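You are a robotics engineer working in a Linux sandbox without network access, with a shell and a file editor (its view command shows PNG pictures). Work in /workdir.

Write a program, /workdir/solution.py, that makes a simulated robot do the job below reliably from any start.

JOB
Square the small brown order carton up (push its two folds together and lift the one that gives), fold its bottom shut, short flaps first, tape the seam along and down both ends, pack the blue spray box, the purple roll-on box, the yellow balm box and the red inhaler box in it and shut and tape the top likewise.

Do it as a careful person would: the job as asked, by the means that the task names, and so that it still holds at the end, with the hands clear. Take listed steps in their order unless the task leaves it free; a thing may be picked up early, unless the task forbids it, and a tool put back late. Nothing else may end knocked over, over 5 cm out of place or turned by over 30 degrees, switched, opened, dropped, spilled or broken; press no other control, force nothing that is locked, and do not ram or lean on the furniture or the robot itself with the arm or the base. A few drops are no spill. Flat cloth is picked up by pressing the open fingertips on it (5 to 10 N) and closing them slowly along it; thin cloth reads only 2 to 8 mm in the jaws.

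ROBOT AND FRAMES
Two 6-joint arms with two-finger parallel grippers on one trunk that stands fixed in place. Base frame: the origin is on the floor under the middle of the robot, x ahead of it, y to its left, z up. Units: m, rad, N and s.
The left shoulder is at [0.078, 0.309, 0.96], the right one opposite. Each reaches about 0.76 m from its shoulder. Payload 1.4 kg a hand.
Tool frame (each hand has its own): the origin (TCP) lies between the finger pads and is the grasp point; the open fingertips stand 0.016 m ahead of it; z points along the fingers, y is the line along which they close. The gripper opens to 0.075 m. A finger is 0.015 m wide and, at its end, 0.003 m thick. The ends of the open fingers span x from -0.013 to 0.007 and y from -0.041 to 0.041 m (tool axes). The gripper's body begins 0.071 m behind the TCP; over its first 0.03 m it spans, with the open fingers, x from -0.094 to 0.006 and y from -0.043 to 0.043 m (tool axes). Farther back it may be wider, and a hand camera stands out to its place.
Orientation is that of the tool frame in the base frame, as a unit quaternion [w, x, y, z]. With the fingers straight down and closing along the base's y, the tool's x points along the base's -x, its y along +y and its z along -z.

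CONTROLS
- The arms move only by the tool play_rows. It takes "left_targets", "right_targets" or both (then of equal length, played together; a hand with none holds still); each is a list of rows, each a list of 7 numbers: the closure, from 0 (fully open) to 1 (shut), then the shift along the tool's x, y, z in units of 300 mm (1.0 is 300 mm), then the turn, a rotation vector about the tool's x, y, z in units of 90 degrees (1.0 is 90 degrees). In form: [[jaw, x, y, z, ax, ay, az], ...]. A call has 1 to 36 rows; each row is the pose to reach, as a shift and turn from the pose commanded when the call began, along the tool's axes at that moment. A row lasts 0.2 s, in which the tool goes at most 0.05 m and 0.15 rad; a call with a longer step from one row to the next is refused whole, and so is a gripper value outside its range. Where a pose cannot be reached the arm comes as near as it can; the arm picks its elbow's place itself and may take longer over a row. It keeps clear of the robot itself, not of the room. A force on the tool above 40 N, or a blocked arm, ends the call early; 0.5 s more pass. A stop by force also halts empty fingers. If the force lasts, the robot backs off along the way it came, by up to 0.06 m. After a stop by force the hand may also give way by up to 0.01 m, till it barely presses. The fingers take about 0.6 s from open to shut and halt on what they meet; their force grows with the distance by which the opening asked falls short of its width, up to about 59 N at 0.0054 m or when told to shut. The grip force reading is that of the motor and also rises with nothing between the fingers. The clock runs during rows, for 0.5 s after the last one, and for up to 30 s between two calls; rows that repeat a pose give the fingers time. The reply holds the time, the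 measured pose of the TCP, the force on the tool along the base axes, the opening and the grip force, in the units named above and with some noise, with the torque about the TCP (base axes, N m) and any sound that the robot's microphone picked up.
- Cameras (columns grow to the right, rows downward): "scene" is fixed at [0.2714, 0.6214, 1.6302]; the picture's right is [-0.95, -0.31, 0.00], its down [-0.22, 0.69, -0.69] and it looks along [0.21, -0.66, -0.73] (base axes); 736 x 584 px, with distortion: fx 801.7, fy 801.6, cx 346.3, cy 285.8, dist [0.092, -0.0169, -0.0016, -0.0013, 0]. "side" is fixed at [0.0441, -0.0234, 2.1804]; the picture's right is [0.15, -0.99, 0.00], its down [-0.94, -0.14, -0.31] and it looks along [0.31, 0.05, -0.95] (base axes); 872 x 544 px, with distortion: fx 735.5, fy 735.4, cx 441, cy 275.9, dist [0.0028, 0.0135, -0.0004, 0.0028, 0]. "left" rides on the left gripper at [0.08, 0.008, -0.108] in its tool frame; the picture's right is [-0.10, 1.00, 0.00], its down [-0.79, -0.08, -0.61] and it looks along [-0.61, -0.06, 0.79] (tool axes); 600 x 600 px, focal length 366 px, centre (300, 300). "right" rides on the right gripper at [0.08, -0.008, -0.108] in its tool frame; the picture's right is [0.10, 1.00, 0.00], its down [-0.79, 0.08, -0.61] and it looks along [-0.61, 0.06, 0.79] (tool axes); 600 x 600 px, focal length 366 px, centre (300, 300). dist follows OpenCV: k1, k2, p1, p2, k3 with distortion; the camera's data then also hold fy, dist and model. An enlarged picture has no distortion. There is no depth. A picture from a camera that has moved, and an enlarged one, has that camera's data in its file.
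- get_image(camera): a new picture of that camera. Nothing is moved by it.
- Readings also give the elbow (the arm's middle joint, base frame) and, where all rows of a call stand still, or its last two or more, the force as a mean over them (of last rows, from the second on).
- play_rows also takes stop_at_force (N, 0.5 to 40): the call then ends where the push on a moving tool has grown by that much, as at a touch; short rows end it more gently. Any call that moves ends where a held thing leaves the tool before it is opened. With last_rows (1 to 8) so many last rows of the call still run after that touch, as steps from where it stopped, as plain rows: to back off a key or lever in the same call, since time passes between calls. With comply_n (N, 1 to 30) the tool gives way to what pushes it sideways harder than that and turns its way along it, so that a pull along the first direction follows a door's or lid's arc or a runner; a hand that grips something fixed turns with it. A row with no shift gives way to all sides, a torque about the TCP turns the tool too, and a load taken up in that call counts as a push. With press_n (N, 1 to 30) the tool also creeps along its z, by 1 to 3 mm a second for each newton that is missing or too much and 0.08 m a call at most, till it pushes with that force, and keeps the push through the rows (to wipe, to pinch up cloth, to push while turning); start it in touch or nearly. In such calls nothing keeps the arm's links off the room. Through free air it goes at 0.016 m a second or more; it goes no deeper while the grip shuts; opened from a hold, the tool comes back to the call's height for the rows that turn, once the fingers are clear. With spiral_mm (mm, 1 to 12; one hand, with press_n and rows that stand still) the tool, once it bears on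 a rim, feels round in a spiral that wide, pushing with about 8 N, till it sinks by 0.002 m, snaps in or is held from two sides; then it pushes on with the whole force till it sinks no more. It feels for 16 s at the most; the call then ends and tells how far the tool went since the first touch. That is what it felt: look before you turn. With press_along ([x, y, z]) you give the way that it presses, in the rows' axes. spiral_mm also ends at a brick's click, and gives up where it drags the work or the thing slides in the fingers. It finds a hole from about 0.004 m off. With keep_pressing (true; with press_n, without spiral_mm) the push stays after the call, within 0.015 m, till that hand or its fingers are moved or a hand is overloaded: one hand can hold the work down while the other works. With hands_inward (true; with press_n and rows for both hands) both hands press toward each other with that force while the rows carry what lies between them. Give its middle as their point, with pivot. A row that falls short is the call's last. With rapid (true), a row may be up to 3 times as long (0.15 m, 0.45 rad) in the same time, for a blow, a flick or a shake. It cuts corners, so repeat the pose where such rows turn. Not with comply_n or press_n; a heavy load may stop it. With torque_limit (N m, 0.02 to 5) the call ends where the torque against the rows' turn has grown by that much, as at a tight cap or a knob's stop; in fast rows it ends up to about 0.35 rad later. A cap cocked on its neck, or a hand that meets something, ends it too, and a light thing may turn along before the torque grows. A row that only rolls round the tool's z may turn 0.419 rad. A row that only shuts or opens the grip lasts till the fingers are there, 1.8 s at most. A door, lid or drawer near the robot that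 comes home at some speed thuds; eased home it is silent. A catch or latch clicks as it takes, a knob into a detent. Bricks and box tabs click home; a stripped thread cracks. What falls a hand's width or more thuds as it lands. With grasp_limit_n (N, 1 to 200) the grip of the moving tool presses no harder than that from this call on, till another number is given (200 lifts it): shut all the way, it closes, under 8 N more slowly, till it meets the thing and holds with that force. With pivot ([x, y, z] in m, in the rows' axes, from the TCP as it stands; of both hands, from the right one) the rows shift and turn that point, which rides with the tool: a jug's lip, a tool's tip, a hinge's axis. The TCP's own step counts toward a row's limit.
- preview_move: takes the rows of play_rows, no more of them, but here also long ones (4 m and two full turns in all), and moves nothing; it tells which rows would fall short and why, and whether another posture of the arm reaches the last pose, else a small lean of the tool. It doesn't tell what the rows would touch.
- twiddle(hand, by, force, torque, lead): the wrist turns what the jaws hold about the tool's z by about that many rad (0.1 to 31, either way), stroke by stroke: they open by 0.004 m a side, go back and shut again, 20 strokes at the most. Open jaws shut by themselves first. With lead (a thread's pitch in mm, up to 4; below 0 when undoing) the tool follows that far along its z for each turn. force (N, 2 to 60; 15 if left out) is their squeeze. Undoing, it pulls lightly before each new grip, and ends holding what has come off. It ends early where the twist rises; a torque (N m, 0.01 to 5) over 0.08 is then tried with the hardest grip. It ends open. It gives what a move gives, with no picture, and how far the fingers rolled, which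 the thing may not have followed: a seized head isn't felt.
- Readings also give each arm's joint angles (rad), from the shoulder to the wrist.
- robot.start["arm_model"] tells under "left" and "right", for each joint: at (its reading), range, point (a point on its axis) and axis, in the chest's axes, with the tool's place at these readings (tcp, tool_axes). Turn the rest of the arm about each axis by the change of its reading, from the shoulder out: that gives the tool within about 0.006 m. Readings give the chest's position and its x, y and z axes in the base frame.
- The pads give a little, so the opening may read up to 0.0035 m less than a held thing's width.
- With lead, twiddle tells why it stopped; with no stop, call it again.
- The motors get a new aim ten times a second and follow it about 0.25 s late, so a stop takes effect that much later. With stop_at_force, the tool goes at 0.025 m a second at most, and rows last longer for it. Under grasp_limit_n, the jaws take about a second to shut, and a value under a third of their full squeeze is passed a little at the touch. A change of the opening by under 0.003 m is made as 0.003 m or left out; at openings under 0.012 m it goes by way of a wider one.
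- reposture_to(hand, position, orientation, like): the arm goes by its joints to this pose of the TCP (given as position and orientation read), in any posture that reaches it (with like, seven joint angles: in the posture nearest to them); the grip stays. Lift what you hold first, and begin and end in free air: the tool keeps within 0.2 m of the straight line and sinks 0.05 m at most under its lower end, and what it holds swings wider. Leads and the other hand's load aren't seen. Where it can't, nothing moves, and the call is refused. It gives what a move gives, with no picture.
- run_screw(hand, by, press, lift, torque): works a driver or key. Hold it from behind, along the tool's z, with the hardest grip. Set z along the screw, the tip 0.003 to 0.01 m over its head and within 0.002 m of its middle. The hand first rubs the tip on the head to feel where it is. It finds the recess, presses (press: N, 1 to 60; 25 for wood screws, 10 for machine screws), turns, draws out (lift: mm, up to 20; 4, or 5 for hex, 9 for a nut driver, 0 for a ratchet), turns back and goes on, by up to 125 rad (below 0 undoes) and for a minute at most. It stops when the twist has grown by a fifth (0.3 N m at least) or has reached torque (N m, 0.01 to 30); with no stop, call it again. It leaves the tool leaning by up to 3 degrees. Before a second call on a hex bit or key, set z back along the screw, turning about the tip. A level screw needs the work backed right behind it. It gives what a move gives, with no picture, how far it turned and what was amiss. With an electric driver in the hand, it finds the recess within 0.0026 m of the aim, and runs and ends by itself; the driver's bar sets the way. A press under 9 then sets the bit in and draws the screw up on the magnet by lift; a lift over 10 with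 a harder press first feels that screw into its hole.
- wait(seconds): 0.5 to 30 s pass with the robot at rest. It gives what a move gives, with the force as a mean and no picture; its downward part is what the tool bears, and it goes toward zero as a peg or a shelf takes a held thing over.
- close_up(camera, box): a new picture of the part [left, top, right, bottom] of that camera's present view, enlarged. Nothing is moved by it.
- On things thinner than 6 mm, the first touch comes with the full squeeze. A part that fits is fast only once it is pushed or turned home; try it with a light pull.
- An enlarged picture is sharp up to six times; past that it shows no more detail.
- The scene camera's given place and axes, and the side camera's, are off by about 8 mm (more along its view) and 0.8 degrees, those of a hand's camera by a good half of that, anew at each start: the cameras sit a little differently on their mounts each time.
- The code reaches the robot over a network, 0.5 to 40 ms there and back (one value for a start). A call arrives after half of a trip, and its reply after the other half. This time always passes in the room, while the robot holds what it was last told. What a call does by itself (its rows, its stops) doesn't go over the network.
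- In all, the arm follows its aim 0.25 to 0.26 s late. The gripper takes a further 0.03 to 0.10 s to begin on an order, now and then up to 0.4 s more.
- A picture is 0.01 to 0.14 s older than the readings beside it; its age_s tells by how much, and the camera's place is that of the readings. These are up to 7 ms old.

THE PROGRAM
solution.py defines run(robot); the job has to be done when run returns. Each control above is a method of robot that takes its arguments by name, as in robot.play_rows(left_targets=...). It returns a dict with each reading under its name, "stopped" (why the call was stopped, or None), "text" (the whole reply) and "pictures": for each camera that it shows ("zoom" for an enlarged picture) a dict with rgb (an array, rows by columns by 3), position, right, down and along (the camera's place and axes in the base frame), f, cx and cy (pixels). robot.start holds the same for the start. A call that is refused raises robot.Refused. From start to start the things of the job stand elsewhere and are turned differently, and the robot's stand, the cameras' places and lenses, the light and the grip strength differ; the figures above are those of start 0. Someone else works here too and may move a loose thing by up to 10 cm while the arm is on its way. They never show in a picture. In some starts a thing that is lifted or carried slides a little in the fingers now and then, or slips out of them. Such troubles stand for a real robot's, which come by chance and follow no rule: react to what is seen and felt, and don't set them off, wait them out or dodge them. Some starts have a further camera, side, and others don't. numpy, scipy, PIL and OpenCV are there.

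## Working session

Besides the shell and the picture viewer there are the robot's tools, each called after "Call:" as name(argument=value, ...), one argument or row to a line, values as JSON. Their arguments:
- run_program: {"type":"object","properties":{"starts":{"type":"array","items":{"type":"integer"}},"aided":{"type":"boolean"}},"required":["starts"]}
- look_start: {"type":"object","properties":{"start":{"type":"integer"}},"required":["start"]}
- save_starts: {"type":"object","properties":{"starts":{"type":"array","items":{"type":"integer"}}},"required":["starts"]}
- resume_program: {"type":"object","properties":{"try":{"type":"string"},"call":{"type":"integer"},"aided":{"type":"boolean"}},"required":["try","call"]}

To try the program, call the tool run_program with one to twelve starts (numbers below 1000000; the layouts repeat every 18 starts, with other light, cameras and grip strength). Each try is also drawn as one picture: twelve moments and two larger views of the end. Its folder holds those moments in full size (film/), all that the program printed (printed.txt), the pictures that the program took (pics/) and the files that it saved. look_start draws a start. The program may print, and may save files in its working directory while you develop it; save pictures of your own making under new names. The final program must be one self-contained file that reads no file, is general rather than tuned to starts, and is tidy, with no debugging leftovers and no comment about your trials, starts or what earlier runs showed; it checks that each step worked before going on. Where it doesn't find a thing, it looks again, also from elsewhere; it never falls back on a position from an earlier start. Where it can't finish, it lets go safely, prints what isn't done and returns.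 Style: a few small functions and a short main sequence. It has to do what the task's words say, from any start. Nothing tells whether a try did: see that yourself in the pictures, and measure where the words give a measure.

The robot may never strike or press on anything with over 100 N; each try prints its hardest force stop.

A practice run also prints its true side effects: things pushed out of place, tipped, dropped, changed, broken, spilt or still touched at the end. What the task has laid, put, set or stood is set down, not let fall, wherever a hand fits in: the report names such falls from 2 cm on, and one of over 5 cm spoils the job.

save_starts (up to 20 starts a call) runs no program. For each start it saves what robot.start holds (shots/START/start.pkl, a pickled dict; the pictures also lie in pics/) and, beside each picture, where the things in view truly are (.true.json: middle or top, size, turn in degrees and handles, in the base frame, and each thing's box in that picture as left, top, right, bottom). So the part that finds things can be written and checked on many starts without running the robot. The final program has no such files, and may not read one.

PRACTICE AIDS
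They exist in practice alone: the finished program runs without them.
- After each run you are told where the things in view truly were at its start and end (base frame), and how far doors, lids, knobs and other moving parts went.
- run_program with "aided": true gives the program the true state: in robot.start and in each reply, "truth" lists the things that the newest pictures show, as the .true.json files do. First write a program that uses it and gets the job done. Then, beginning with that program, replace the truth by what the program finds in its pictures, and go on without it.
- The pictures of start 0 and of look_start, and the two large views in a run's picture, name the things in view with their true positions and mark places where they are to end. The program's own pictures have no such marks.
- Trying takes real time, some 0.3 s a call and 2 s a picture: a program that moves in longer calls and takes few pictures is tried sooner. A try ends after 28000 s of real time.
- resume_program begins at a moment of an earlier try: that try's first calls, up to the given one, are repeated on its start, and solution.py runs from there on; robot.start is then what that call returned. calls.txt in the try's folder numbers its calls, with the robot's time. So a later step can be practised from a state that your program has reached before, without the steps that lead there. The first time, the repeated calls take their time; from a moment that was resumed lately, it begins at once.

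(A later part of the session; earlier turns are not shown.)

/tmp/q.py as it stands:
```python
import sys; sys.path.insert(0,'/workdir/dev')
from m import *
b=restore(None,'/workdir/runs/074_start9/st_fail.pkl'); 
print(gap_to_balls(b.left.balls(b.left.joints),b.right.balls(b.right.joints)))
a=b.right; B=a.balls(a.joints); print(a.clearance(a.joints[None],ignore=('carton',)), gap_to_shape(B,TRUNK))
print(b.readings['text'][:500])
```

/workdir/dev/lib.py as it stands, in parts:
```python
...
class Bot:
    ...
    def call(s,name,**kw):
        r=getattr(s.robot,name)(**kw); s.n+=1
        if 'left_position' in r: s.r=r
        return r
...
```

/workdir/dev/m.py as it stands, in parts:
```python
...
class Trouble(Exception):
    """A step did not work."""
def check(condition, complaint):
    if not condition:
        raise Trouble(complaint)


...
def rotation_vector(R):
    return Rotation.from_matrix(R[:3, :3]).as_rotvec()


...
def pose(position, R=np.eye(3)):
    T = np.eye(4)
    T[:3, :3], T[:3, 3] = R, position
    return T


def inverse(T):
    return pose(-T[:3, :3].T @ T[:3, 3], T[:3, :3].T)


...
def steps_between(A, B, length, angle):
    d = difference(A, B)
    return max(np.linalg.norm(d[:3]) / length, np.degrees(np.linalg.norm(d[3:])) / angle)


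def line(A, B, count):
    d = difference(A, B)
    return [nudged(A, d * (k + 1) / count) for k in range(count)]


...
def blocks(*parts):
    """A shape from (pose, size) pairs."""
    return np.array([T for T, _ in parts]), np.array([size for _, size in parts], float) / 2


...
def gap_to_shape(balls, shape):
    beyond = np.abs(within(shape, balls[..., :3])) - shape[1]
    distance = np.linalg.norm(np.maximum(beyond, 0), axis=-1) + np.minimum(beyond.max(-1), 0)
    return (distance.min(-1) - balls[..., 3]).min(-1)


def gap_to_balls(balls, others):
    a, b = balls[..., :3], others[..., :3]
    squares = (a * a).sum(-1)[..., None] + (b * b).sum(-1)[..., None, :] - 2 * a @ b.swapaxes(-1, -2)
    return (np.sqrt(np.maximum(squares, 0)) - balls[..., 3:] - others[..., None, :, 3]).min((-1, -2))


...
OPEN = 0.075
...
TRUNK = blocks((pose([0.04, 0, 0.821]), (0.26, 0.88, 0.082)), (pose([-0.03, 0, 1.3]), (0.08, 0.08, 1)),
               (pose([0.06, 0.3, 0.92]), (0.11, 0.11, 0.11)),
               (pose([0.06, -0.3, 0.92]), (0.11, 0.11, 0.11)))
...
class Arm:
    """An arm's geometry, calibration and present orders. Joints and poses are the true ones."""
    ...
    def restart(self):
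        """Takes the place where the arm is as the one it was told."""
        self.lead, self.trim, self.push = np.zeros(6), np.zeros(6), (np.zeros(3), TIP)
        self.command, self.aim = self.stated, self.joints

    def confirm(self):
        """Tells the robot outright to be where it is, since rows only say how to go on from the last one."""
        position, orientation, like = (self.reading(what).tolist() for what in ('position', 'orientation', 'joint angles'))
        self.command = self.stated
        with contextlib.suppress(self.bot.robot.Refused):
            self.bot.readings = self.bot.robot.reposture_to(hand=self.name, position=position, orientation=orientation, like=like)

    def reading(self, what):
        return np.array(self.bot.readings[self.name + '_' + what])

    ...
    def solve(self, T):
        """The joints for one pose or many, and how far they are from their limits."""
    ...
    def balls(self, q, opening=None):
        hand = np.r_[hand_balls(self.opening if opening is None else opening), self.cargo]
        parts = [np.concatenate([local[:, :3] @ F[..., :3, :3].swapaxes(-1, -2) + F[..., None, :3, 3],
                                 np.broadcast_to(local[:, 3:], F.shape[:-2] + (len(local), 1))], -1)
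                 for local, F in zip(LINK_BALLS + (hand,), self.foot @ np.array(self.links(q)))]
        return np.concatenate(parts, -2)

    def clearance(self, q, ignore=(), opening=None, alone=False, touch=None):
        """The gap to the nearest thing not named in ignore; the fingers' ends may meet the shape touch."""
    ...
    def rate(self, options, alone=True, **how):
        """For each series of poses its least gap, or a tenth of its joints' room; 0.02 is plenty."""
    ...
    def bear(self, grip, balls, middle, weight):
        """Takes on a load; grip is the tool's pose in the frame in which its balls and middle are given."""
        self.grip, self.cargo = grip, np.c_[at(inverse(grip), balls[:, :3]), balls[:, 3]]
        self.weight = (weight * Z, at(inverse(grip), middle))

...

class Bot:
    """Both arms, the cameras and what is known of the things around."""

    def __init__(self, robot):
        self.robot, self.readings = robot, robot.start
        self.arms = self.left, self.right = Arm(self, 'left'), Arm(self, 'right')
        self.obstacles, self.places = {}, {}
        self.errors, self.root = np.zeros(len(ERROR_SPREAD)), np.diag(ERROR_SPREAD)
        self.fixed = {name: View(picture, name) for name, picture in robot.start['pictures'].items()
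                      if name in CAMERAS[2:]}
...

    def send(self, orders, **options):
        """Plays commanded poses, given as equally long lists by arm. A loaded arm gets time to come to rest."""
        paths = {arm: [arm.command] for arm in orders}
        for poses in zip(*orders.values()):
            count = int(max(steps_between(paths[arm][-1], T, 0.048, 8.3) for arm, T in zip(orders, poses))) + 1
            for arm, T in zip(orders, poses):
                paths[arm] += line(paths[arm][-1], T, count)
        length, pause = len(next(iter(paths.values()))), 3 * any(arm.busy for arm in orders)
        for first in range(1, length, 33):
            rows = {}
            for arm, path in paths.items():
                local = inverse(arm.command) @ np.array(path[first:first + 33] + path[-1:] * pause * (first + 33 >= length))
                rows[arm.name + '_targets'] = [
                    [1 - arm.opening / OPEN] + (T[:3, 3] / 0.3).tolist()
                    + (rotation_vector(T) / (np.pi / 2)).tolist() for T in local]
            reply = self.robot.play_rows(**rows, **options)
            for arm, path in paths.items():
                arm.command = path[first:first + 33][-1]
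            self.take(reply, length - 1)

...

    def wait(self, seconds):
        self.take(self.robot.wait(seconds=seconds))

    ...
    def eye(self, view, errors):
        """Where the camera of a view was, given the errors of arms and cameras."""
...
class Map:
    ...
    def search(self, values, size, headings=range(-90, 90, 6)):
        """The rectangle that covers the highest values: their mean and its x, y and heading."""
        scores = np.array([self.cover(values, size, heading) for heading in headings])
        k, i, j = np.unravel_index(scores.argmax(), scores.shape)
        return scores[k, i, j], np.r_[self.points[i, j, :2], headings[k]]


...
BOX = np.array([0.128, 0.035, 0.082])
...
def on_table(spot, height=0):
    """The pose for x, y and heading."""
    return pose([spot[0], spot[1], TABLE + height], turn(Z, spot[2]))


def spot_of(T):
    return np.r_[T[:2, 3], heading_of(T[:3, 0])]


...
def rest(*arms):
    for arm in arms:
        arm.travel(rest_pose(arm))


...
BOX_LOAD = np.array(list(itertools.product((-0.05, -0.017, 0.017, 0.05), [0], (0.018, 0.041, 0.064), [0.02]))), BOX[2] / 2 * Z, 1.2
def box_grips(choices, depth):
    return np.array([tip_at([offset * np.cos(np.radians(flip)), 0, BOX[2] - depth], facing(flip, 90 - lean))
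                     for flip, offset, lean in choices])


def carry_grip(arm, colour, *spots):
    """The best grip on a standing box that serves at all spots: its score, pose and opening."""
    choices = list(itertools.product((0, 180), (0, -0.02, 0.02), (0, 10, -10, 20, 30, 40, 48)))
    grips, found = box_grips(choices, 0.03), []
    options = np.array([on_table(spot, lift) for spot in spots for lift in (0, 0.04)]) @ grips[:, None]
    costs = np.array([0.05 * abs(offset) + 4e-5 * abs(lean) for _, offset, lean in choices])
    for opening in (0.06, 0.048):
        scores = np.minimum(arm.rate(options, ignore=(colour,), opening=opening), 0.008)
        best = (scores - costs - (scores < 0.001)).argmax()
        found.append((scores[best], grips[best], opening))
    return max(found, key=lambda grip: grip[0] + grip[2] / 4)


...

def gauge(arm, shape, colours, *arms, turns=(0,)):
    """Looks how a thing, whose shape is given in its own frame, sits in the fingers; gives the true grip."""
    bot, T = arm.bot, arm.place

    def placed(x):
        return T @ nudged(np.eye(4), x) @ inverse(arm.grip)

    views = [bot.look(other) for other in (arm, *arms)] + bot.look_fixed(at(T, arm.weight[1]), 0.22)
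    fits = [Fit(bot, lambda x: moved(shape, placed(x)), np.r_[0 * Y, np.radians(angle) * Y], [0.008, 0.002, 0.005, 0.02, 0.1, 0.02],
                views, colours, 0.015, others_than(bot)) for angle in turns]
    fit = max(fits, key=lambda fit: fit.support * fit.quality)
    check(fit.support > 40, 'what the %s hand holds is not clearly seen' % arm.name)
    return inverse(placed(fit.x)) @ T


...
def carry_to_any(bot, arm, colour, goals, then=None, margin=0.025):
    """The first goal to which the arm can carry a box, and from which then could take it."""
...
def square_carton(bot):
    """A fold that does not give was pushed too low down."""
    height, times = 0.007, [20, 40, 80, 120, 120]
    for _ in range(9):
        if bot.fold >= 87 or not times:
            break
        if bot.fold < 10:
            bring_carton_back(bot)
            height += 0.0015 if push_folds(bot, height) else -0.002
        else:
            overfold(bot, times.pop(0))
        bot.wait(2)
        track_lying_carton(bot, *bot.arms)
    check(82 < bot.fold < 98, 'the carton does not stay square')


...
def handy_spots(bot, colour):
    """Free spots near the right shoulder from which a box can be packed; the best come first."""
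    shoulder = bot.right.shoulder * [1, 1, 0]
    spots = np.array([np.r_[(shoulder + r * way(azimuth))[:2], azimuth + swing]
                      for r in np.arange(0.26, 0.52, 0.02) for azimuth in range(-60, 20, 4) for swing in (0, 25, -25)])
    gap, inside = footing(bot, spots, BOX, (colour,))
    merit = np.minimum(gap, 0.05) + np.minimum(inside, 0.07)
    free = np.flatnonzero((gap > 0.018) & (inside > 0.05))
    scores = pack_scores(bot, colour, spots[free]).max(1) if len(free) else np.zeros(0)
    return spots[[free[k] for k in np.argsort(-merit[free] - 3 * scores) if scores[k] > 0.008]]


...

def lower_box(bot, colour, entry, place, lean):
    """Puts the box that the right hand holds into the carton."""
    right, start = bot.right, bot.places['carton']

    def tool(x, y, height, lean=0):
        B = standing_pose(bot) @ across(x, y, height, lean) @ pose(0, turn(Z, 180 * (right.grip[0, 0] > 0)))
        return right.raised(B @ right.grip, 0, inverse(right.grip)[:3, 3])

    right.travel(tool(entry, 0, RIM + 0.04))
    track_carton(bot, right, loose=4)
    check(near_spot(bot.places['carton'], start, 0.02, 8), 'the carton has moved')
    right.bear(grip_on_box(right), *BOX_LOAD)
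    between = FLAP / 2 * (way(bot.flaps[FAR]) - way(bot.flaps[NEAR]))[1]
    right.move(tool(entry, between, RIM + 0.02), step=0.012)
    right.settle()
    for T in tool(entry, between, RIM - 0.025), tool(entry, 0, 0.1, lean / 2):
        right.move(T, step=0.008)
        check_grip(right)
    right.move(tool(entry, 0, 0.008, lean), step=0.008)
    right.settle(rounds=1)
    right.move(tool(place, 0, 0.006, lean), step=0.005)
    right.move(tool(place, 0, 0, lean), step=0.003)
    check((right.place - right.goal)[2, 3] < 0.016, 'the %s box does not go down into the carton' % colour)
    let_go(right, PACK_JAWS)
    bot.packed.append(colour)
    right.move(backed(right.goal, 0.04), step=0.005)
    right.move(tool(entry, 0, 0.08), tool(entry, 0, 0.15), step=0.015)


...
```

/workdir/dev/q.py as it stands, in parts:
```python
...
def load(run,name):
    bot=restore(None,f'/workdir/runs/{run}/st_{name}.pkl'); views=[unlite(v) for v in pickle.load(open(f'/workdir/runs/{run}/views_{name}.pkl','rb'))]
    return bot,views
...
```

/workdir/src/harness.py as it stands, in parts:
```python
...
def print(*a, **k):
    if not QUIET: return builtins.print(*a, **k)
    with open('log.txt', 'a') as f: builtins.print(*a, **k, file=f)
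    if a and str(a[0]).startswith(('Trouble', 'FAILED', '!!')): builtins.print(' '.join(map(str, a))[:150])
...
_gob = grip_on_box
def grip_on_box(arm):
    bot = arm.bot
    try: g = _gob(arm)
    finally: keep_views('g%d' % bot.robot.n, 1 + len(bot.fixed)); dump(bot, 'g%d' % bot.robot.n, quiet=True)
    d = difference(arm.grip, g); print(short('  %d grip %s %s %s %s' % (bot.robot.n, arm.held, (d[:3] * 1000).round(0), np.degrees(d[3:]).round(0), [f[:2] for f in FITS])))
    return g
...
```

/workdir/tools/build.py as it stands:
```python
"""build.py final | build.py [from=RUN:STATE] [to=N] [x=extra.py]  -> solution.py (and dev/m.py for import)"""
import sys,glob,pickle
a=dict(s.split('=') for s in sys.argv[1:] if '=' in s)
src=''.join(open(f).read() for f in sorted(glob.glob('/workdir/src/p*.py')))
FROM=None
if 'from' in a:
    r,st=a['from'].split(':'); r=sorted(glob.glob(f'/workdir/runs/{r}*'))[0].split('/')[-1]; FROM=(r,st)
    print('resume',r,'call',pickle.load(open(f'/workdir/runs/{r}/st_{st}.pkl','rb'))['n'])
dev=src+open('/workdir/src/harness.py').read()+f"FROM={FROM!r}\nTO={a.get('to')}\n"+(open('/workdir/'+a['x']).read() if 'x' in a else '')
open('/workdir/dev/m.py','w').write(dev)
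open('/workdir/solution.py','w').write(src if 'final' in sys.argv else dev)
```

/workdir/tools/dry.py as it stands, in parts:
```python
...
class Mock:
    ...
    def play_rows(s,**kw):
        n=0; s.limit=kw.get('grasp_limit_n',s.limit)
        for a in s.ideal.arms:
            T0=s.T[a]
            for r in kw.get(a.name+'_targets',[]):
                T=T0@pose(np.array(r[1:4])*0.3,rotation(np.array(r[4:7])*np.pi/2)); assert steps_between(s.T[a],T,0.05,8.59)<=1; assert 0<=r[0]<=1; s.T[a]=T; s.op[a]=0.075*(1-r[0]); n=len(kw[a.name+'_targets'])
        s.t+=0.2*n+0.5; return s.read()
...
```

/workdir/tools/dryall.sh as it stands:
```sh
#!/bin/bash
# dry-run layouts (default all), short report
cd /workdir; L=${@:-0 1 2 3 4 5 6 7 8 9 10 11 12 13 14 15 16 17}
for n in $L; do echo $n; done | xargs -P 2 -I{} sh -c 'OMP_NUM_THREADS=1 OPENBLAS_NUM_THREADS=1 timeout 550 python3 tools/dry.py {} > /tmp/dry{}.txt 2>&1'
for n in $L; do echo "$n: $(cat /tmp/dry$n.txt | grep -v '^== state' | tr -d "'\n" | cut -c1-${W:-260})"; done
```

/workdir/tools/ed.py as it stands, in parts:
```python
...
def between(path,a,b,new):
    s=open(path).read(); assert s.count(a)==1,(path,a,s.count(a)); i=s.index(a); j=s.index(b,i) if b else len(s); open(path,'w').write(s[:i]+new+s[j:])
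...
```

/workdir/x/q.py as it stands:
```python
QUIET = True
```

```bash
cd /workdir && grep -h -B2 "check_grip" runs/156_start33/log.txt | grep " grip " | cut -c1-100; for s in 20 25 29 33; do awk '/^== 4/{f=1} /^== 5/{f=0} f&&/lying/' runs/156_start$s/log.txt | head -2 | cut -c1-100; done; cat > dev/t7.py <<'EOF'
from q import *
bot,views=load('156_start18','c773'); r=bot.right
print(bot.places['yellow'], spot_of(bot.table), 'grip at start', carry_grip(r,'yellow',bot.places['yellow'])[0])
sp=handy_spots(bot,'yellow'); print(len(sp), sp[:5])
print([round(carry_grip(r,'yellow',bot.places['yellow'],s+[0,0,f])[0],4) for s in sp[:8] for f in (0,180)])
print([round(carry_grip(r,'yellow',s)[0],4) for s in sp[:8]])
for run,c in (('156_start20','c1196'),('156_start25','c923'),('156_start20','c910')):
    bot,views=load(run,c); a=bot.left if c=='c910' else bot.right
    own=Arm.__new__(Arm); vars(own).update(vars(a)); own.foot=np.eye(4); q=np.delete(a.reading('joint angles'),2)
    B=own.balls(q); B=B[:len(B)-len(a.cargo)]
    g=np.array([[gap_to_shape(b[None],(TRUNK[0][k:k+1],TRUNK[1][k:k+1])) for b in B] for k in range(4)])
    print(run,c,q.round(2),a.reading('position'),'gaps',g.min(1).round(3),g.argmin(1),'true clearance',a.clearance(a.joints,alone=True).round(3))
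    ua=np.stack([B[0]+k*(B[1]-B[0]) for k in range(-2,3)]); print('   upper arm',gap_to_balls(B[16:],ua).round(3), B[g.min(0).argmin()].round(3))
EOF
cd dev && python3 t7.py
```

```text
 746 grip purple [2 0 -2] [0 -1 -0] [(0.95, 95), (0.95, 95), (0.94, 94)]
 753 grip purple [0 0 -16] [0 -1 1] [(0.72, 68), (0.44, 43), (0.34, 34)]
 968 grip red [-1 0 1] [0 1 -0] [(0.78, 80), (0.79, 81), (0.78, 80)]
 971 grip red [0 0 -5] [0 22 -0] [(0.6, 40), (0.52, 50), (0.29, 20)]
  389 lying: fold 1.9 (true 2.0) err [12. -5. -1.] at [   0.374   -0.234 -102.698]
  444 lying: fold 22.8 (true 22.5) err [11. -3. -1.] at [   0.383   -0.201 -100.614]
  321 lying: fold 2.3 (true 2.0) err [37. 85. -8.] at [   0.363   -0.218 -103.301]
  369 lying: fold 1.9 (true 2.0) err [20. 51. -3.] at [  0.353  -0.253 -97.993]
  368 lying: fold 2.1 (true 2.0) err [-6. -1. -0.] at [   0.38    -0.221 -102.252]
  402 lying: fold 22.1 (true 22.0) err [-5. -1.  0.] at [   0.386   -0.216 -100.886]
  331 found carton [  0.433  -0.241 -98.908] lying fold 2 [0. 0. 0. 0.] T [0.45, -0.164, 0.742] yaw 
  387 lying: fold 1.8 (true 2.0) err [-6. -4.  0.] at [   0.438   -0.225 -102.733]
[ 0.724 -0.448  0.624] [ 0.375 -0.21   0.   ] grip at start -0.0007763857515588474
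22 [[ 0.52 -0.3   0.  ]
 [ 0.5  -0.3   0.  ]
 [ 0.54 -0.3   0.  ]
 [ 0.48 -0.3   0.  ]
 [ 0.46 -0.3   0.  ]]
[np.float64(-0.0008), np.float64(-0.089), np.float64(-0.0008), np.float64(-0.089), np.float64(-0.0008), np.float64(-0.089), np.float64(-0.0008), np.float64(-0.089), np.float64(-0.0008), np.float64(-0.089), np.float64(-0.0008), np.float64(-0.089), np.float64(-0.0008), np.float64(-0.0804), np.float64(-0.0008), np.float64(-0.0676)]
[np.float64(0.008), np.float64(0.008), np.float64(0.008), np.float64(0.008), np.float64(0.008), np.float64(0.008), np.float64(0.008), np.float64(0.008)]
156_start20 c1196 [-0.2  -0.2   2.78 -0.06  1.58 -0.  ] [ 0.307 -0.351  0.823] gaps [-0.011  0.212  0.512  0.043] [22  3  0 22] true clearance -0.003
   upper arm 0.096 [ 0.178 -0.324  0.866  0.02 ]
156_start25 c923 [-0.21 -0.1   2.81 -0.24  1.55  0.02] [ 0.32  -0.351  0.809] gaps [-0.001  0.221  0.515  0.057] [22  3  0 22] true clearance 0.0
   upper arm 0.117 [ 0.189 -0.324  0.846  0.02 ]
156_start20 c910 [ 1.37  0.51  2.47 -1.17  2.09 -1.42] [ 0.265 -0.105  0.905] gaps [0.013 0.061 0.05  0.123] [33 11  0 47] true clearance 0.014
   upper arm 0.217 [ 0.161 -0.112  0.888  0.013]
```

```bash
cd /workdir && sed -n '/^def store_depth/,$p' src/p5*.py; sed -n '/^def hover/,/^def track_flat/p' src/p5*.py; cat > dev/t7.py <<'EOF'
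from q import *
bot,views=load('156_start18','c773'); r=bot.right
choices = list(itertools.product((0, 180), (0, -0.02, 0.02,-0.035), (0, 10, -10, 20, 30, 40, 48,55)))
grips=box_grips(choices,0.03); opt=np.array([on_table(bot.places['yellow'],l) for l in (0,0.04)])@grips[:,None]
q,room=r.solve(opt); sc=r.rate(opt,ignore=('yellow',),opening=0.048)
for k in np.argsort(-sc)[:8]: print(choices[k],sc[k].round(4),room[k].round(3),r.clearance(q[k],ignore=('yellow',),opening=0.048).round(3),q[k,0].round(2))
EOF
cd dev; python3 t7.py; grep "carry_box.*yellow" ../runs/156_start18/log.txt
```

```text
def store_depth(bot):
    """How far in on the table the boxes wait to be packed."""
    return np.clip(at(inverse(bot.table), bot.right.shoulder)[0] + 0.58, 0.345, 0.415)


def stored(bot, colour):
    x, y, heading = in_table(bot, bot.places[colour])
    return not bot.flat[colour] and x > store_depth(bot) - 0.03 and y < 0.03 and abs(wrap(heading, 180)) < 20


def next_box_move(bot, colours):
    """What to do next to get one of these boxes standing at the back of the table."""
    slots, anywhere = ([table_spot(bot, store_depth(bot) + x, y, 0) for x in (0, 0.025) for y in np.arange(-0.24, 0.01, pitch)]
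                       for pitch in (0.071, 0.01))
    middle = [table_spot(bot, x, y, heading) for x in np.arange(0.08, 0.26, 0.03)
              for y in np.arange(-0.1, 0.4, 0.03) for heading in (0, 30, -30)]
    middle.sort(key=lambda spot: np.linalg.norm(spot[:2] - [0.37, -0.02]))
    colours = sorted(colours, key=lambda colour: bot.places[colour][1])
    standing, flat = [c for c in colours if not bot.flat[c]], [c for c in colours if bot.flat[c]]
    for colour in standing:
        yield carry_box, carry_to_any(bot, bot.right, colour, slots, margin=0.028)
    for colour in standing:
        for arm in () if near_spot(bot.places[colour], middle[0], 0.04, 40) else bot.arms:
            yield carry_box, carry_to_any(bot, arm, colour, middle, bot.right)
    for colour in standing:
        yield carry_box, carry_to_any(bot, bot.right, colour, anywhere, margin=0.022)
    for colour in flat:
        clamp, _ = tumbling(bot, colour, bot.places[colour])
        yield tumble, clamp and clamp.score > 0.005 and (colour,)
    for colour in flat:
        yield slide_box, slide_to_tumble(bot, colour)
    for colour in flat[::-1]:
        yield slide_box, slide_apart(bot, colour)


def unpacked(bot):
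    return [colour for colour in BOXES if colour not in bot.packed]


def store_boxes(bot):
    """Stands all boxes up at the back of the table, out of the carton's way."""
    for _ in range(30):
        colours = [colour for colour in unpacked(bot) if not stored(bot, colour)]
        if not colours:
            return
        action, details = next((move for move in next_box_move(bot, colours) if move[1]), (None, None))
        check(action, 'there is no way to move the boxes')
        action(bot, *details)
    raise Trouble('the boxes could not be stood aside')


def hover(arm, T, opening, height=0.09):
    """Brings a hand above T, and the other one out of its way."""
    if not arm.other.busy:
        rest(arm.other)
    arm.travel(arm.raised(T, height), opening)


def track_flat_carton(bot, *arms):
(0, -0.035, 40) 0.0121 [0.186 0.121] [0.019 0.042] [-0.27  1.17  0.82  0.48  1.39 -0.22]
(0, 0, 48) -0.0008 [0.164 0.115] [-0.001  0.039] [-0.27  1.23  0.79  0.31  1.36 -0.19]
(0, -0.035, 48) -0.0013 [0.497 0.445] [-0.001  0.039] [-0.28  1.05  1.15  0.14  1.35 -0.2 ]
(0, -0.02, 48) -0.0013 [0.355 0.304] [-0.001  0.039] [-0.28  1.11  1.02  0.2   1.36 -0.19]
(0, -0.02, 40) -0.002 [ 0.044 -0.02 ] [0.019 0.044] [-0.26  1.29  0.58  0.6   1.39 -0.21]
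(0, 0.02, 48) -0.0074 [-0.027 -0.074] [-0.001  0.038] [-0.26  1.47  0.31  0.56  1.37 -0.18]
(0, 0, 55) -0.0142 [0.408 0.374] [-0.014  0.021] [-0.27  1.13  1.07  0.01  1.34 -0.17]
(0, 0.02, 55) -0.017 [0.217 0.184] [-0.017  0.02 ] [-0.26  1.24  0.86  0.11  1.34 -0.16]
  97 carry_box right yellow [ 0.724 -0.448  0.624]  23s
```

```bash
cd /workdir && python3 - <<'EOF'
import sys; sys.path.insert(0,'tools'); from ed import *
sub(p5, "(0, 180), (0, -0.02, 0.02), (0, 10,", "(0, 180), (0, -0.02, 0.02, -0.035), (0, 10,")
sub(p5, "carry_to_any(bot, bot.right, colour, slots, margin=0.028)", "carry_to_any(bot, bot.right, colour, slots, bot.right, 0.028)")
sub(p5, "def gauge(arm, shape, colours, *arms, turns=(0,)):", "def gauge(arm, shape, colours, *arms, turns=(0,), least=0):")
sub(p5, "check(fit.support > 40, 'what the", "check(fit.support > 40 and fit.quality > least, 'what the")
between(pp, 'def grip_on_box(arm):', 'def lower_box', '''def grip_on_box(arm, least=0):
    return gauge(arm, blocks((pose(BOX[2] / 2 * Z), BOX)), (arm.held, 'white'), turns=(0, -15, 15), least=least)


def check_grip(arm):
    """A box that has caught on a flap has turned in the fingers; if the flaps hide it, it has passed them."""
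    grip = arm.grip
    with contextlib.suppress(Trouble):
        grip = grip_on_box(arm, 0.8)
    if steps_between(grip, arm.grip, 1, 8) > 1:
        arm.bear(grip, *BOX_LOAD)
        raise Trouble('the %s box has turned in the fingers' % arm.held)


''')
sub(pp, "np.arange(0.26, 0.52, 0.02)", "np.arange(0.275, 0.52, 0.02)")
sub(p6, "height, times = 0.007,", "height, times = 0.0055,")
sub(H, "def grip_on_box(arm):\n    bot = arm.bot\n    try: g = _gob(arm)", "def grip_on_box(arm, *a):\n    bot = arm.bot\n    try: g = _gob(arm, *a)")
between(p2, '    def send(self, orders, **options):', '    def wait(self, seconds):', '''    def send(self, orders, patience=10, **options):
        """Plays commanded poses, given as equally long lists by arm. A loaded arm gets time to come to rest."""
        paths = {arm: [arm.command] for arm in orders}
        for poses in zip(*orders.values()):
            count = int(max(steps_between(paths[arm][-1], T, 0.048, 8.3) for arm, T in zip(orders, poses))) + 1
            for arm, T in zip(orders, poses):
                paths[arm] += line(paths[arm][-1], T, count)
        length, pause = len(next(iter(paths.values()))), 3 * any(arm.busy for arm in orders)
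        for first in range(1, length, 33):
            rows, parts = {}, {arm: path[first:first + 33] + path[-1:] * pause * (first + 33 >= length) for arm, path in paths.items()}
            for arm, part in parts.items():
                rows[arm.name + '_targets'] = [[1 - arm.opening / OPEN] + (T[:3, 3] / 0.3).tolist() + (rotation_vector(T) / (np.pi / 2)).tolist()
                                               for T in inverse(arm.command) @ np.array(part)]
            short = self.take(self.robot.play_rows(**rows, **options), length == 2, patience)
            done = min(short.values(), default=36)
            for arm, part in parts.items():
                arm.command = part[:done][-1]
            for arm in short:
                arm.confirm()
            if short and first + done < length:
                return self.send({arm: path[first + done:] for arm, path in paths.items()}, patience - 1, **options)

    def take(self, reply, single=False, patience=0):
        """Notes a reply; gives by arm the row that fell short and ended the call. Any worse end is trouble."""
        self.readings = reply
        short = {arm: np.array(found[0], float) for arm in self.arms
                 for found in [re.findall(arm.name + r' hand out of reach.*?row (\\d+).*?short by (\\S+) m and (\\S+) rad', reply['text'])] if found}
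        harmless = single or all(patience and gap < 0.015 and angle < 0.1 for _, gap, angle in short.values())
        if reply['stopped'] or not harmless:
            for arm in self.arms:
                arm.restart()
                arm.confirm()
            raise Trouble('a move ended early: %s' % (reply['stopped'] or 'out of reach'))
        return {arm: int(row) for arm, (row, _, _) in short.items()}

''')
EOF
head -22 src/p1*.py; grep -h "out of reach" runs/1[0-5]*/log.txt runs/1[0-5]*/printed.txt | grep NOTE | sed 's/[0-9.]\+/N/g' | sort | uniq -c | sort -rn | cut -c1-330 | head -20; awk '/^== 4/{f=1} /^== 5/{f=0} f' runs/156_start33/log.txt | head -3 | cut -c1-150; sed -n '285,312p' runs/156_start33/calls.txt | tr '\n' ';'
```

```text
"""Erects an order carton, tapes its bottom, packs four boxes and tapes its top.

Lengths are in metres, forces in newtons, joint angles in radians and all other angles in
degrees. A pose is a 4 x 4 matrix in the base frame. A shape is a set of blocks, given as
(poses, half sizes).
"""
import contextlib
import functools
import itertools

import cv2
import numpy as np
from scipy.linalg import block_diag
from scipy.spatial.transform import Rotation

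X, Y, Z = np.eye(3)
TABLE = 0.74


class Trouble(Exception):
    """A step did not work."""

     11    NOTE N ["left hand out of reach, approached as far as the arm can: row N (row N: the arm can't take that pose from this posture; short by N m and N rad)"]
      8    NOTE N ['left hand out of reach, approached as far as the arm can: row N (row N: the arm would meet the other arm; short by N m and N rad)']
      8    NOTE N ["right hand out of reach, approached as far as the arm can: row N (row N: the arm would meet the robot's body; short by N m and N rad)"]
      2    NOTE N ['right hand out of reach, approached as far as the arm can: row N (row N: the arm would meet the other arm; short by N m and N rad)']
      2    NOTE N ['right hand out of reach, approached as far as the arm can: row N (row N: the arm would meet the other arm; short by N m and N rad)', 'the left forearm leant on something, up to N N']
      1    NOTE N ["right hand out of reach, approached as far as the arm can: row N (row N: the arm can't take that pose from this posture; short by N m and N rad)"]
      1    NOTE N ["left hand out of reach, approached as far as the arm can: row N (row N: the arm would meet the robot's body; short by N m and N rad)"]
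== 4 stand the boxes aside: call 269 t=470 real 186 cpu 8
   NOTE 310 ['stopped in row 6 (left hand): the force on the tool passed its limit at 40 N (the readings are from after the stop); the commanded pose 
!! call 312 square_carton:1849 push_folds:2891 push_folds:1800 push:1795 send:496 take:506
285 491.9 s play_rows;286 492.0 s get_image;287 492.0 s close_up;288 499.0 s play_rows;289 500.0 s play_rows;290 500.7 s play_rows;291 501.4 s play_rows;292 502.3 s play_rows;293 504.8 s play_rows;294 507.1 s play_rows;295 511.9 s play_rows;296 512.8 s play_rows;297 513.5 s play_rows;298 516.0 s play_rows;299 518.6 s play_rows;300 519.3 s play_rows;301 520.0 s play_rows;302 520.7 s play_rows;303 522.7 s play_rows;304 524.6 s play_rows;305 526.3 s play_rows;306 528.0 s play_rows;307 529.8 s play_rows;308 531.5 s play_rows;309 533.2 s play_rows;310 534.8 s play_rows;311 535.5 s reposture_to;312 536.7 s reposture_to;
```

```bash
cd /workdir && python3 - <<'EOF'
import sys; sys.path.insert(0,'tools'); from ed import *
sub(p1, "import itertools\n", "import itertools\nimport re\n")
between(p2, '    def take(self, reply, single=False, patience=0):', '    def wait(self, seconds):', '''    def take(self, reply, single=False, patience=0):
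        """Notes a reply; gives by arm the row that fell a little short and ended the call. Any worse end is trouble."""
        self.readings = reply
        short = {arm: shortfall(reply['text'], arm) for arm in self.arms if arm.name + ' hand out of reach' in reply['text']}
        harmless = single or all(patience and gap < 0.015 and angle < 0.1 for _, gap, angle in short.values())
        if reply['stopped'] or not harmless:
            for arm in self.arms:
                arm.restart()
                arm.confirm()
            raise Trouble('a move ended early: %s' % (reply['stopped'] or 'out of reach'))
        return {arm: int(row) for arm, (row, _, _) in short.items()}

''')
sub(p2, '''class Bot:
''', '''def shortfall(text, arm):
    """From a reply, the row that an arm did not reach, and the distance and angle that were missing."""
    found = re.search(arm.name + r' hand out of reach.*?row (\\d+).*?short by (\\S+) m and (\\S+) rad', text)
    return np.array(found.groups() if found else (1, 1, 1), float)


class Bot:
''')
EOF
grep -n "functools" src/p*.py | head; python3 tools/build.py && W=400 tools/dryall.sh 2>&1 | cut -c1-200
```

```text
src/p1_geometry.py:8:import functools
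src/p5_boxes.py:177:@functools.cache
0: t=1698 calls=646 leafletL/pick_box:1563=-1
1: t=1786 calls=687 hands/play:1423=2 purpleR/pick_box:1563=3
2: t=1786 calls=689 hands/play:1423=-4 trunkR/pick_box:1555=2
3: t=1736 calls=664 hands/play:1423=-1 trunkR/set_box_down^:1601=4 trunkR/let_go^:1584=4
4: t=1721 calls=657 hands/play:1423=2
5: t=1733 calls=661 hands/play:1423=-1 trunkR/set_box_down^:1601=4 trunkR/let_go^:1584=4
6: t=1700 calls=648 hands/play:1423=0
7: t=1733 calls=664 hands/play:1423=-4
8: t=1745 calls=666 hands/play:1423=-5 gunR/pick_gun:2253=-1 gunR/pick_gun^:2253=-1 trunkL/fold_short_flaps^:2109=1 redR/feel_table:1774=4 redR/push_folds:1795=4
9: t=1672 calls=628 trunkL/fold_short_flaps^:2109=-2 hands/play:1423=1 trunkL/approach^:1942=2 redR/pick_box:1563=3 trunkR/tape_far_half:2403=3 trunkR/tape_far_half^:2403=3 trunkR/roll:2339=3 trunkR/r
10: t=1721 calls=657 hands/play:1423=-2 redR/pick_box:1563=4
11: t=1749 calls=667 hands/play:1423=-3
12: t=1702 calls=650 hands/play:1423=-0
13: t=1757 calls=672 purpleR/pick_box:1563=1 redR/pick_box^:1555=3
14: t=1755 calls=670 
15: t=1721 calls=657 hands/play:1423=2
16: t=1671 calls=636 
17: t=1753 calls=673 hands/play:1423=-5 purpleR/pick_box:1563=-1
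```

```bash
cd /workdir && sed -n '/^def fold_short_flaps/,$p' src/p7*.py; for s in 23 25; do grep -B4 -A6 "press_near_flap" runs/156_start$s/log.txt | cut -c1-190; echo; done; grep -B3 -A3 "press_near_flap" runs/156_start20/log.txt | cut -c1-190
```

```text
def fold_short_flaps(bot):
    """Folds both short flaps at once, lest the carton slide; the open right fingers then hold both down."""
    left, right = bot.arms

    def by_left(angle):
        r, pitch = (np.interp(angle, (0, 42, 97), values) for values in ((0.064, 0.054, 0.038), (10, 25, 25)))
        return against_flap(bot, LEFT_END, angle, r, 0.022 * Y, facing(180, pitch))

    def by_right(angle):
        r, pitch = (np.interp(angle, (0, 42, 95), values) for values in ((0.066, 0.058, 0.0625), (62, 70, 76)))
        return against_flap(bot, RIGHT_END, angle, r, 0.034 * Y, facing(-90, pitch), TIP - OPEN / 2 * Y)

    start = np.clip(min(bot.flaps[[LEFT_END, RIGHT_END]]), 0, 30)
    ready = {left: shifted(by_left(start)[0], 0.015 * X), right: shifted(by_right(start)[0], -0.015 * X)}
    K = approach(bot, {left: (shifted(ready[left], [0.03, 0, 0.03]), 0.05), right: (shifted(ready[right], 0.04 * Z), OPEN)})
    bot.move({arm: [K @ T] for arm, T in ready.items()}, step=0.012)
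    bot.settle(left, right)
    push_flaps(bot, K, {left: by_left(start), right: by_right(start)}, 0, step=0.005)
    for first, second in ((10, 10), (25, 25), (42, 42), (68, 48), (84, 60), (97, 74), (97, 95)):
        if first > start:
            push_flaps(bot, K, {left: by_left(first), right: by_right(second)}, step=0.005)
    left.press(0 * Z, K @ shifted(by_left(97)[0], [0.03, 0, 0.035]), K @ shifted(by_left(97)[0], [0.09, 0, 0.06]), step=0.012)
    right.press(-2 * CREASE / 0.0625 * Z)
    right.settle(rounds=2)
    bot.flaps[[LEFT_END, RIGHT_END]] = 95
    put_standing_carton(bot)


def end_pinch(bot, k, angle):
    """A hold on a long flap's end; a shallower one if the other long flap has sprung into the way."""
    if k == FAR and bot.flaps[NEAR] > 20:
        return pinch(bot, k, 0.097, 0.057, 20, angle)
    return pinch(bot, k, 0.089, 0.057, 28 if bot.upright else 20, angle)


def roll_long_flap(bot, k, end):
    """The left fingers pinch a long flap at its end and roll it most of the way shut."""
    left = bot.left
    opening = np.interp(bot.flaps[k], (30, 60), (0.04, 0.024))
    K = approach(bot, {left: (backed(end_pinch(bot, k, bot.flaps[k]), 0.055), opening)})
    start = bot.flaps[k]
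    left.move(K @ backed(end_pinch(bot, k, start), 0.04))
    left.settle()
    left.move(K @ end_pinch(bot, k, start), step=0.008)
    left.set_jaws(0, grasp_limit_n=40)
    check(holds_card(left), 'a long flap was not gripped')
    left.press(-3 * Z)
    left.move(*[K @ end_pinch(bot, k, angle) for angle in np.linspace(start, end, 6)[1:]], step=0.006, angle=3.5)
    bot.flaps[k] = end
    put_standing_carton(bot)
    return K


def slip_off(bot, K, k, angle):
    T = K @ end_pinch(bot, k, angle)
    bot.left.press(0 * Z, T, step=0.01)
    bot.left.set_jaws(0.016)
    bot.left.move(T, backed(shifted(T, 0.02 * K[:3, 0]), 0.03), step=0.01)


def press_far_flap(bot):
    """The right fingers leave the short flaps, once the far one holds them, and press that flat.

    They come down steeply so as not to slip, and then lean away to make room for the left arm.
    """
    right, rolled, handed = bot.right, bot.flaps[FAR] < 65, 68 if bot.upright else 73

    def on_flap(angle, R=facing(-90, 76)):
        return against_flap(bot, FAR, angle, 0.044, -0.055 * X, R)

    K = roll_long_flap(bot, FAR, handed) if rolled else standing_pose(bot)
    above = right.raised(K @ on_flap(bot.flaps[FAR])[0], 0.035)
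    if right.busy:
        right.press(0 * Z, right.raised(right.goal, 0.05), step=0.012)
        right.move(above, step=0.012, opening=0)
    else:
        right.travel(above, 0)
    right.settle()
    push_flaps(bot, K, {right: on_flap(bot.flaps[FAR])}, 1.2, step=0.005)
    if rolled:
        slip_off(bot, K, FAR, handed)
    push_flaps(bot, K, {right: on_flap(90)}, 3, step=0.005)
    right.move(K @ on_flap(90, facing(-64, 60, -18))[0], angle=4)
    bot.flaps[FAR] = 90
    put_standing_carton(bot)


def press_near_flap(bot):
    """One left finger folds the near flap flat, and the other one lands on the far flap."""
    left = bot.left

    def fork(angle):
        return against_flap(bot, NEAR, angle, 0.057, 0.066 * X, facing(195, np.interp(angle, (35, 90), (35, 50))), TIP - 0.02 * Y)

    ready = shifted(fork(35)[0], [0, 0.015, 0.015])
    if bot.flaps[NEAR] < 33:
        K = roll_long_flap(bot, NEAR, 68)
        bot.wait(5)
        slip_off(bot, K, NEAR, 42)
        left.move(K @ shifted(ready, [0.05, 0, 0.03]), K @ ready, step=0.015, opening=0.04)
    else:
        K = approach(bot, {left: (ready, 0.04)})
    left.settle()
    for angle, share in ((50, 1), (68, 1.4), (80, 1.9), (90, 2.3)):
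        push_flaps(bot, K, {left: fork(angle)}, share, step=0.006, tether=True)
        left.settle(ignore=[(K @ flap_frame(bot, NEAR, angle))[:3, 2]], rounds=2, tolerance=0.006)
    left.press(-12 * Z)
    check(np.abs((left.place - left.goal)[:3, 3] @ K[:3, 1:3]).max() < 0.013, 'the long flaps are not both held down')
    bot.right.press(0 * Z, shifted(bot.right.goal, 0.06 * Z), step=0.012)
    bot.flaps[NEAR] = 90
    put_standing_carton(bot)


def fold_flaps(bot):
    """Shuts the upper end, short flaps first; the left hand keeps holding it."""
    (drag_carton if bot.flaps[FAR] < 15 else shove_carton)(bot, work_spot(bot))
    if bot.flaps[[LEFT_END, RIGHT_END]].min() < 75:
        true_up(bot)
        fold_short_flaps(bot)
    press_far_flap(bot)
    press_near_flap(bot)
  918 carton [  0.419  -0.164 130.962] fold 92 [ 1. -0.  1. -1.] err [-6.  1. -0.]  90 bbf90 fbf90 lbf90 lw88 rbf90 rw88 q 0.84 [69, 119]
  923 carton [  0.419  -0.164 131.012] fold 92 [ 1. -1.  0. -0.] err [-6.  1.  0.]  90 bbf90 fbf90 lbf90 lw88 rbf90 rw88 q 0.90 [50, 100, 94]
  940 carton [  0.419  -0.164 130.865] fold 93 [ 1. 95.  0. 94.] err [-6.  1. -0.]  90 bbf90 fbf90 lbf90 ltf96 lw88 rbf90 rtf95 rw88 q 0.96 [98, 104]
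  961 carton [  0.417  -0.165 132.298] fold 92 [90. 95. -0. 94.] err [-6.  1.  0.]  90 bbf90 fbf90 ftf90 lbf90 ltf90 lw88 rbf90 rtf90 rw88 q 0.95 [78, 112]
!! call 988 shut_and_tape:2428 fold_flaps:2199 press_near_flap:2186
Trouble: the long flaps are not both held down
  1007 found carton [  0.423  -0.161 128.69 ]  fold 92 [52. 85. 49. 86.] T [0.487, -0.112, 0.795] yaw -52.0 tilt 90 btf52
  1011 gun at [ 0.383 -0.539 46.006] err [-5. -0.  1.] (0.06, 4, 3.6, 2.2, 7.4) (0.71, 140, 0.7, 0.8, 0.4) (0.71, 140, 0.7, 0.8, 0.4)
  1014 carton [  0.422  -0.161 128.859] fold 92 [53. 84. 52. 87.] err [-7.  1.  1.]  90 bbf90 btf52 fbf90 ftf53 lbf90 ltf89 lw88 rtf89 rw88 q 0.97 [200, 177]
  1035 carton [  0.42   -0.157 128.644] fold 92 [90. 86. 53. 87.] err [-6.  1.  1.]  90 bbf90 btf53 fbf90 ftf90 lbf90 ltf90 lw88 rtf90 rw88 q 0.94 [84, 94]
== state c1047 call 1047 t=1760

  1043 carton [  0.419  -0.164 131.497] fold 90 [ 1.  0. -1. -1.] err [ 4. -3. -1.]  90 bbf90 fbf90 lbf90 lw90 rbf90 rw90 q 0.90 [93, 132]
  1048 carton [  0.419  -0.165 131.407] fold 90 [ 1. -1. -0. -0.] err [ 4. -4. -1.]  90 bbf90 fbf90 lbf90 lw90 rw90 q 0.87 [46, 98, 101]
  1067 carton [  0.419  -0.165 131.265] fold 90 [ 1. 95. -1. 94.] err [ 4. -4. -1.]  90 bbf90 fbf90 lbf90 ltf96 lw90 rtf96 rw90 q 0.94 [166, 108]
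  1089 carton [  0.417  -0.166 132.36 ] fold 90 [90. 95. -4. 94.] err [ 4. -3. -1.]  90 bbf90 btf-4 fbf90 ftf90 lbf90 ltf90 lw90 rtf90 rw90 q 0.95 [76, 104]
!! call 1116 shut_and_tape:2428 fold_flaps:2199 press_near_flap:2186
Trouble: the long flaps are not both held down
  1135 found carton [  0.422  -0.161 128.637]  fold 90 [52. 87. 49. 87.] T [0.478, -0.109, 0.795] yaw -51.0 tilt 90 btf51
  1136 gun at [ 0.372 -0.561 31.416] err [ 1. -3.  0.] (0.74, 289, 0.6, 0.6, 0.2) (0.86, 127, 0.6, 0.6, 0.1) (0.86, 127, 0.6, 0.6, 0.1)
  1139 carton [  0.422  -0.161 128.726] fold 90 [51. 87. 50. 86.] err [ 4. -4. -0.]  90 bbf90 btf51 fbf90 ftf52 lbf90 ltf87 lw90 rtf87 rw90 q 0.94 [124, 171]
  1160 carton [  0.422  -0.16  128.697] fold 90 [89. 87. 53. 86.] err [ 4. -3. -0.]  90 bbf90 btf53 fbf90 ftf90 lbf90 ltf90 lw90 rbf90 rtf90 rw90 q 0.92 [83, 69]
== state c1169 call 1169 t=1976

  517 carton [  0.408  -0.167 131.753] fold 88 [-0. 95. -1. 95.] err [12. -3. -0.]  90 lbf96 lw88 rbf97 rw88 q 0.93 [93, 161]
  539 carton [  0.411  -0.164 131.564] fold 88 [90. 95. -0. 95.] err [13. -1. -0.]  90 bbf90 btf3 lbf90 lw88 rbf90 rw88 q 0.89 [88, 116]
   NOTE 562 ['stopped in row 4 (left hand): the arm was blocked (hand on something outside); the commanded pose is now the measured one']
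!! call 564 shut_and_tape:2428 fold_flaps:2199 press_near_flap:2184 settle:401 settle:540 send:496 take:506
Trouble: a move ended early: stopped in row 4 (left hand): the arm was blocked (hand on something outside); the commanded pose is now the measured one
  583 found carton [  0.412  -0.164 127.133]  fold 89 [52. 87. 63. 86.] T [0.338, -0.207, 0.869] yaw -53.0 tilt 90 fbf38 rbf87
  584 gun at [ 0.46  -0.574 10.814] err [11. -3.  1.] (0.68, 283, 0.8, 0.8, 0.2) (0.7, 86, 0.9, 0.9, 0.1) (0.7, 86, 0.9, 0.9, 0.1)
```

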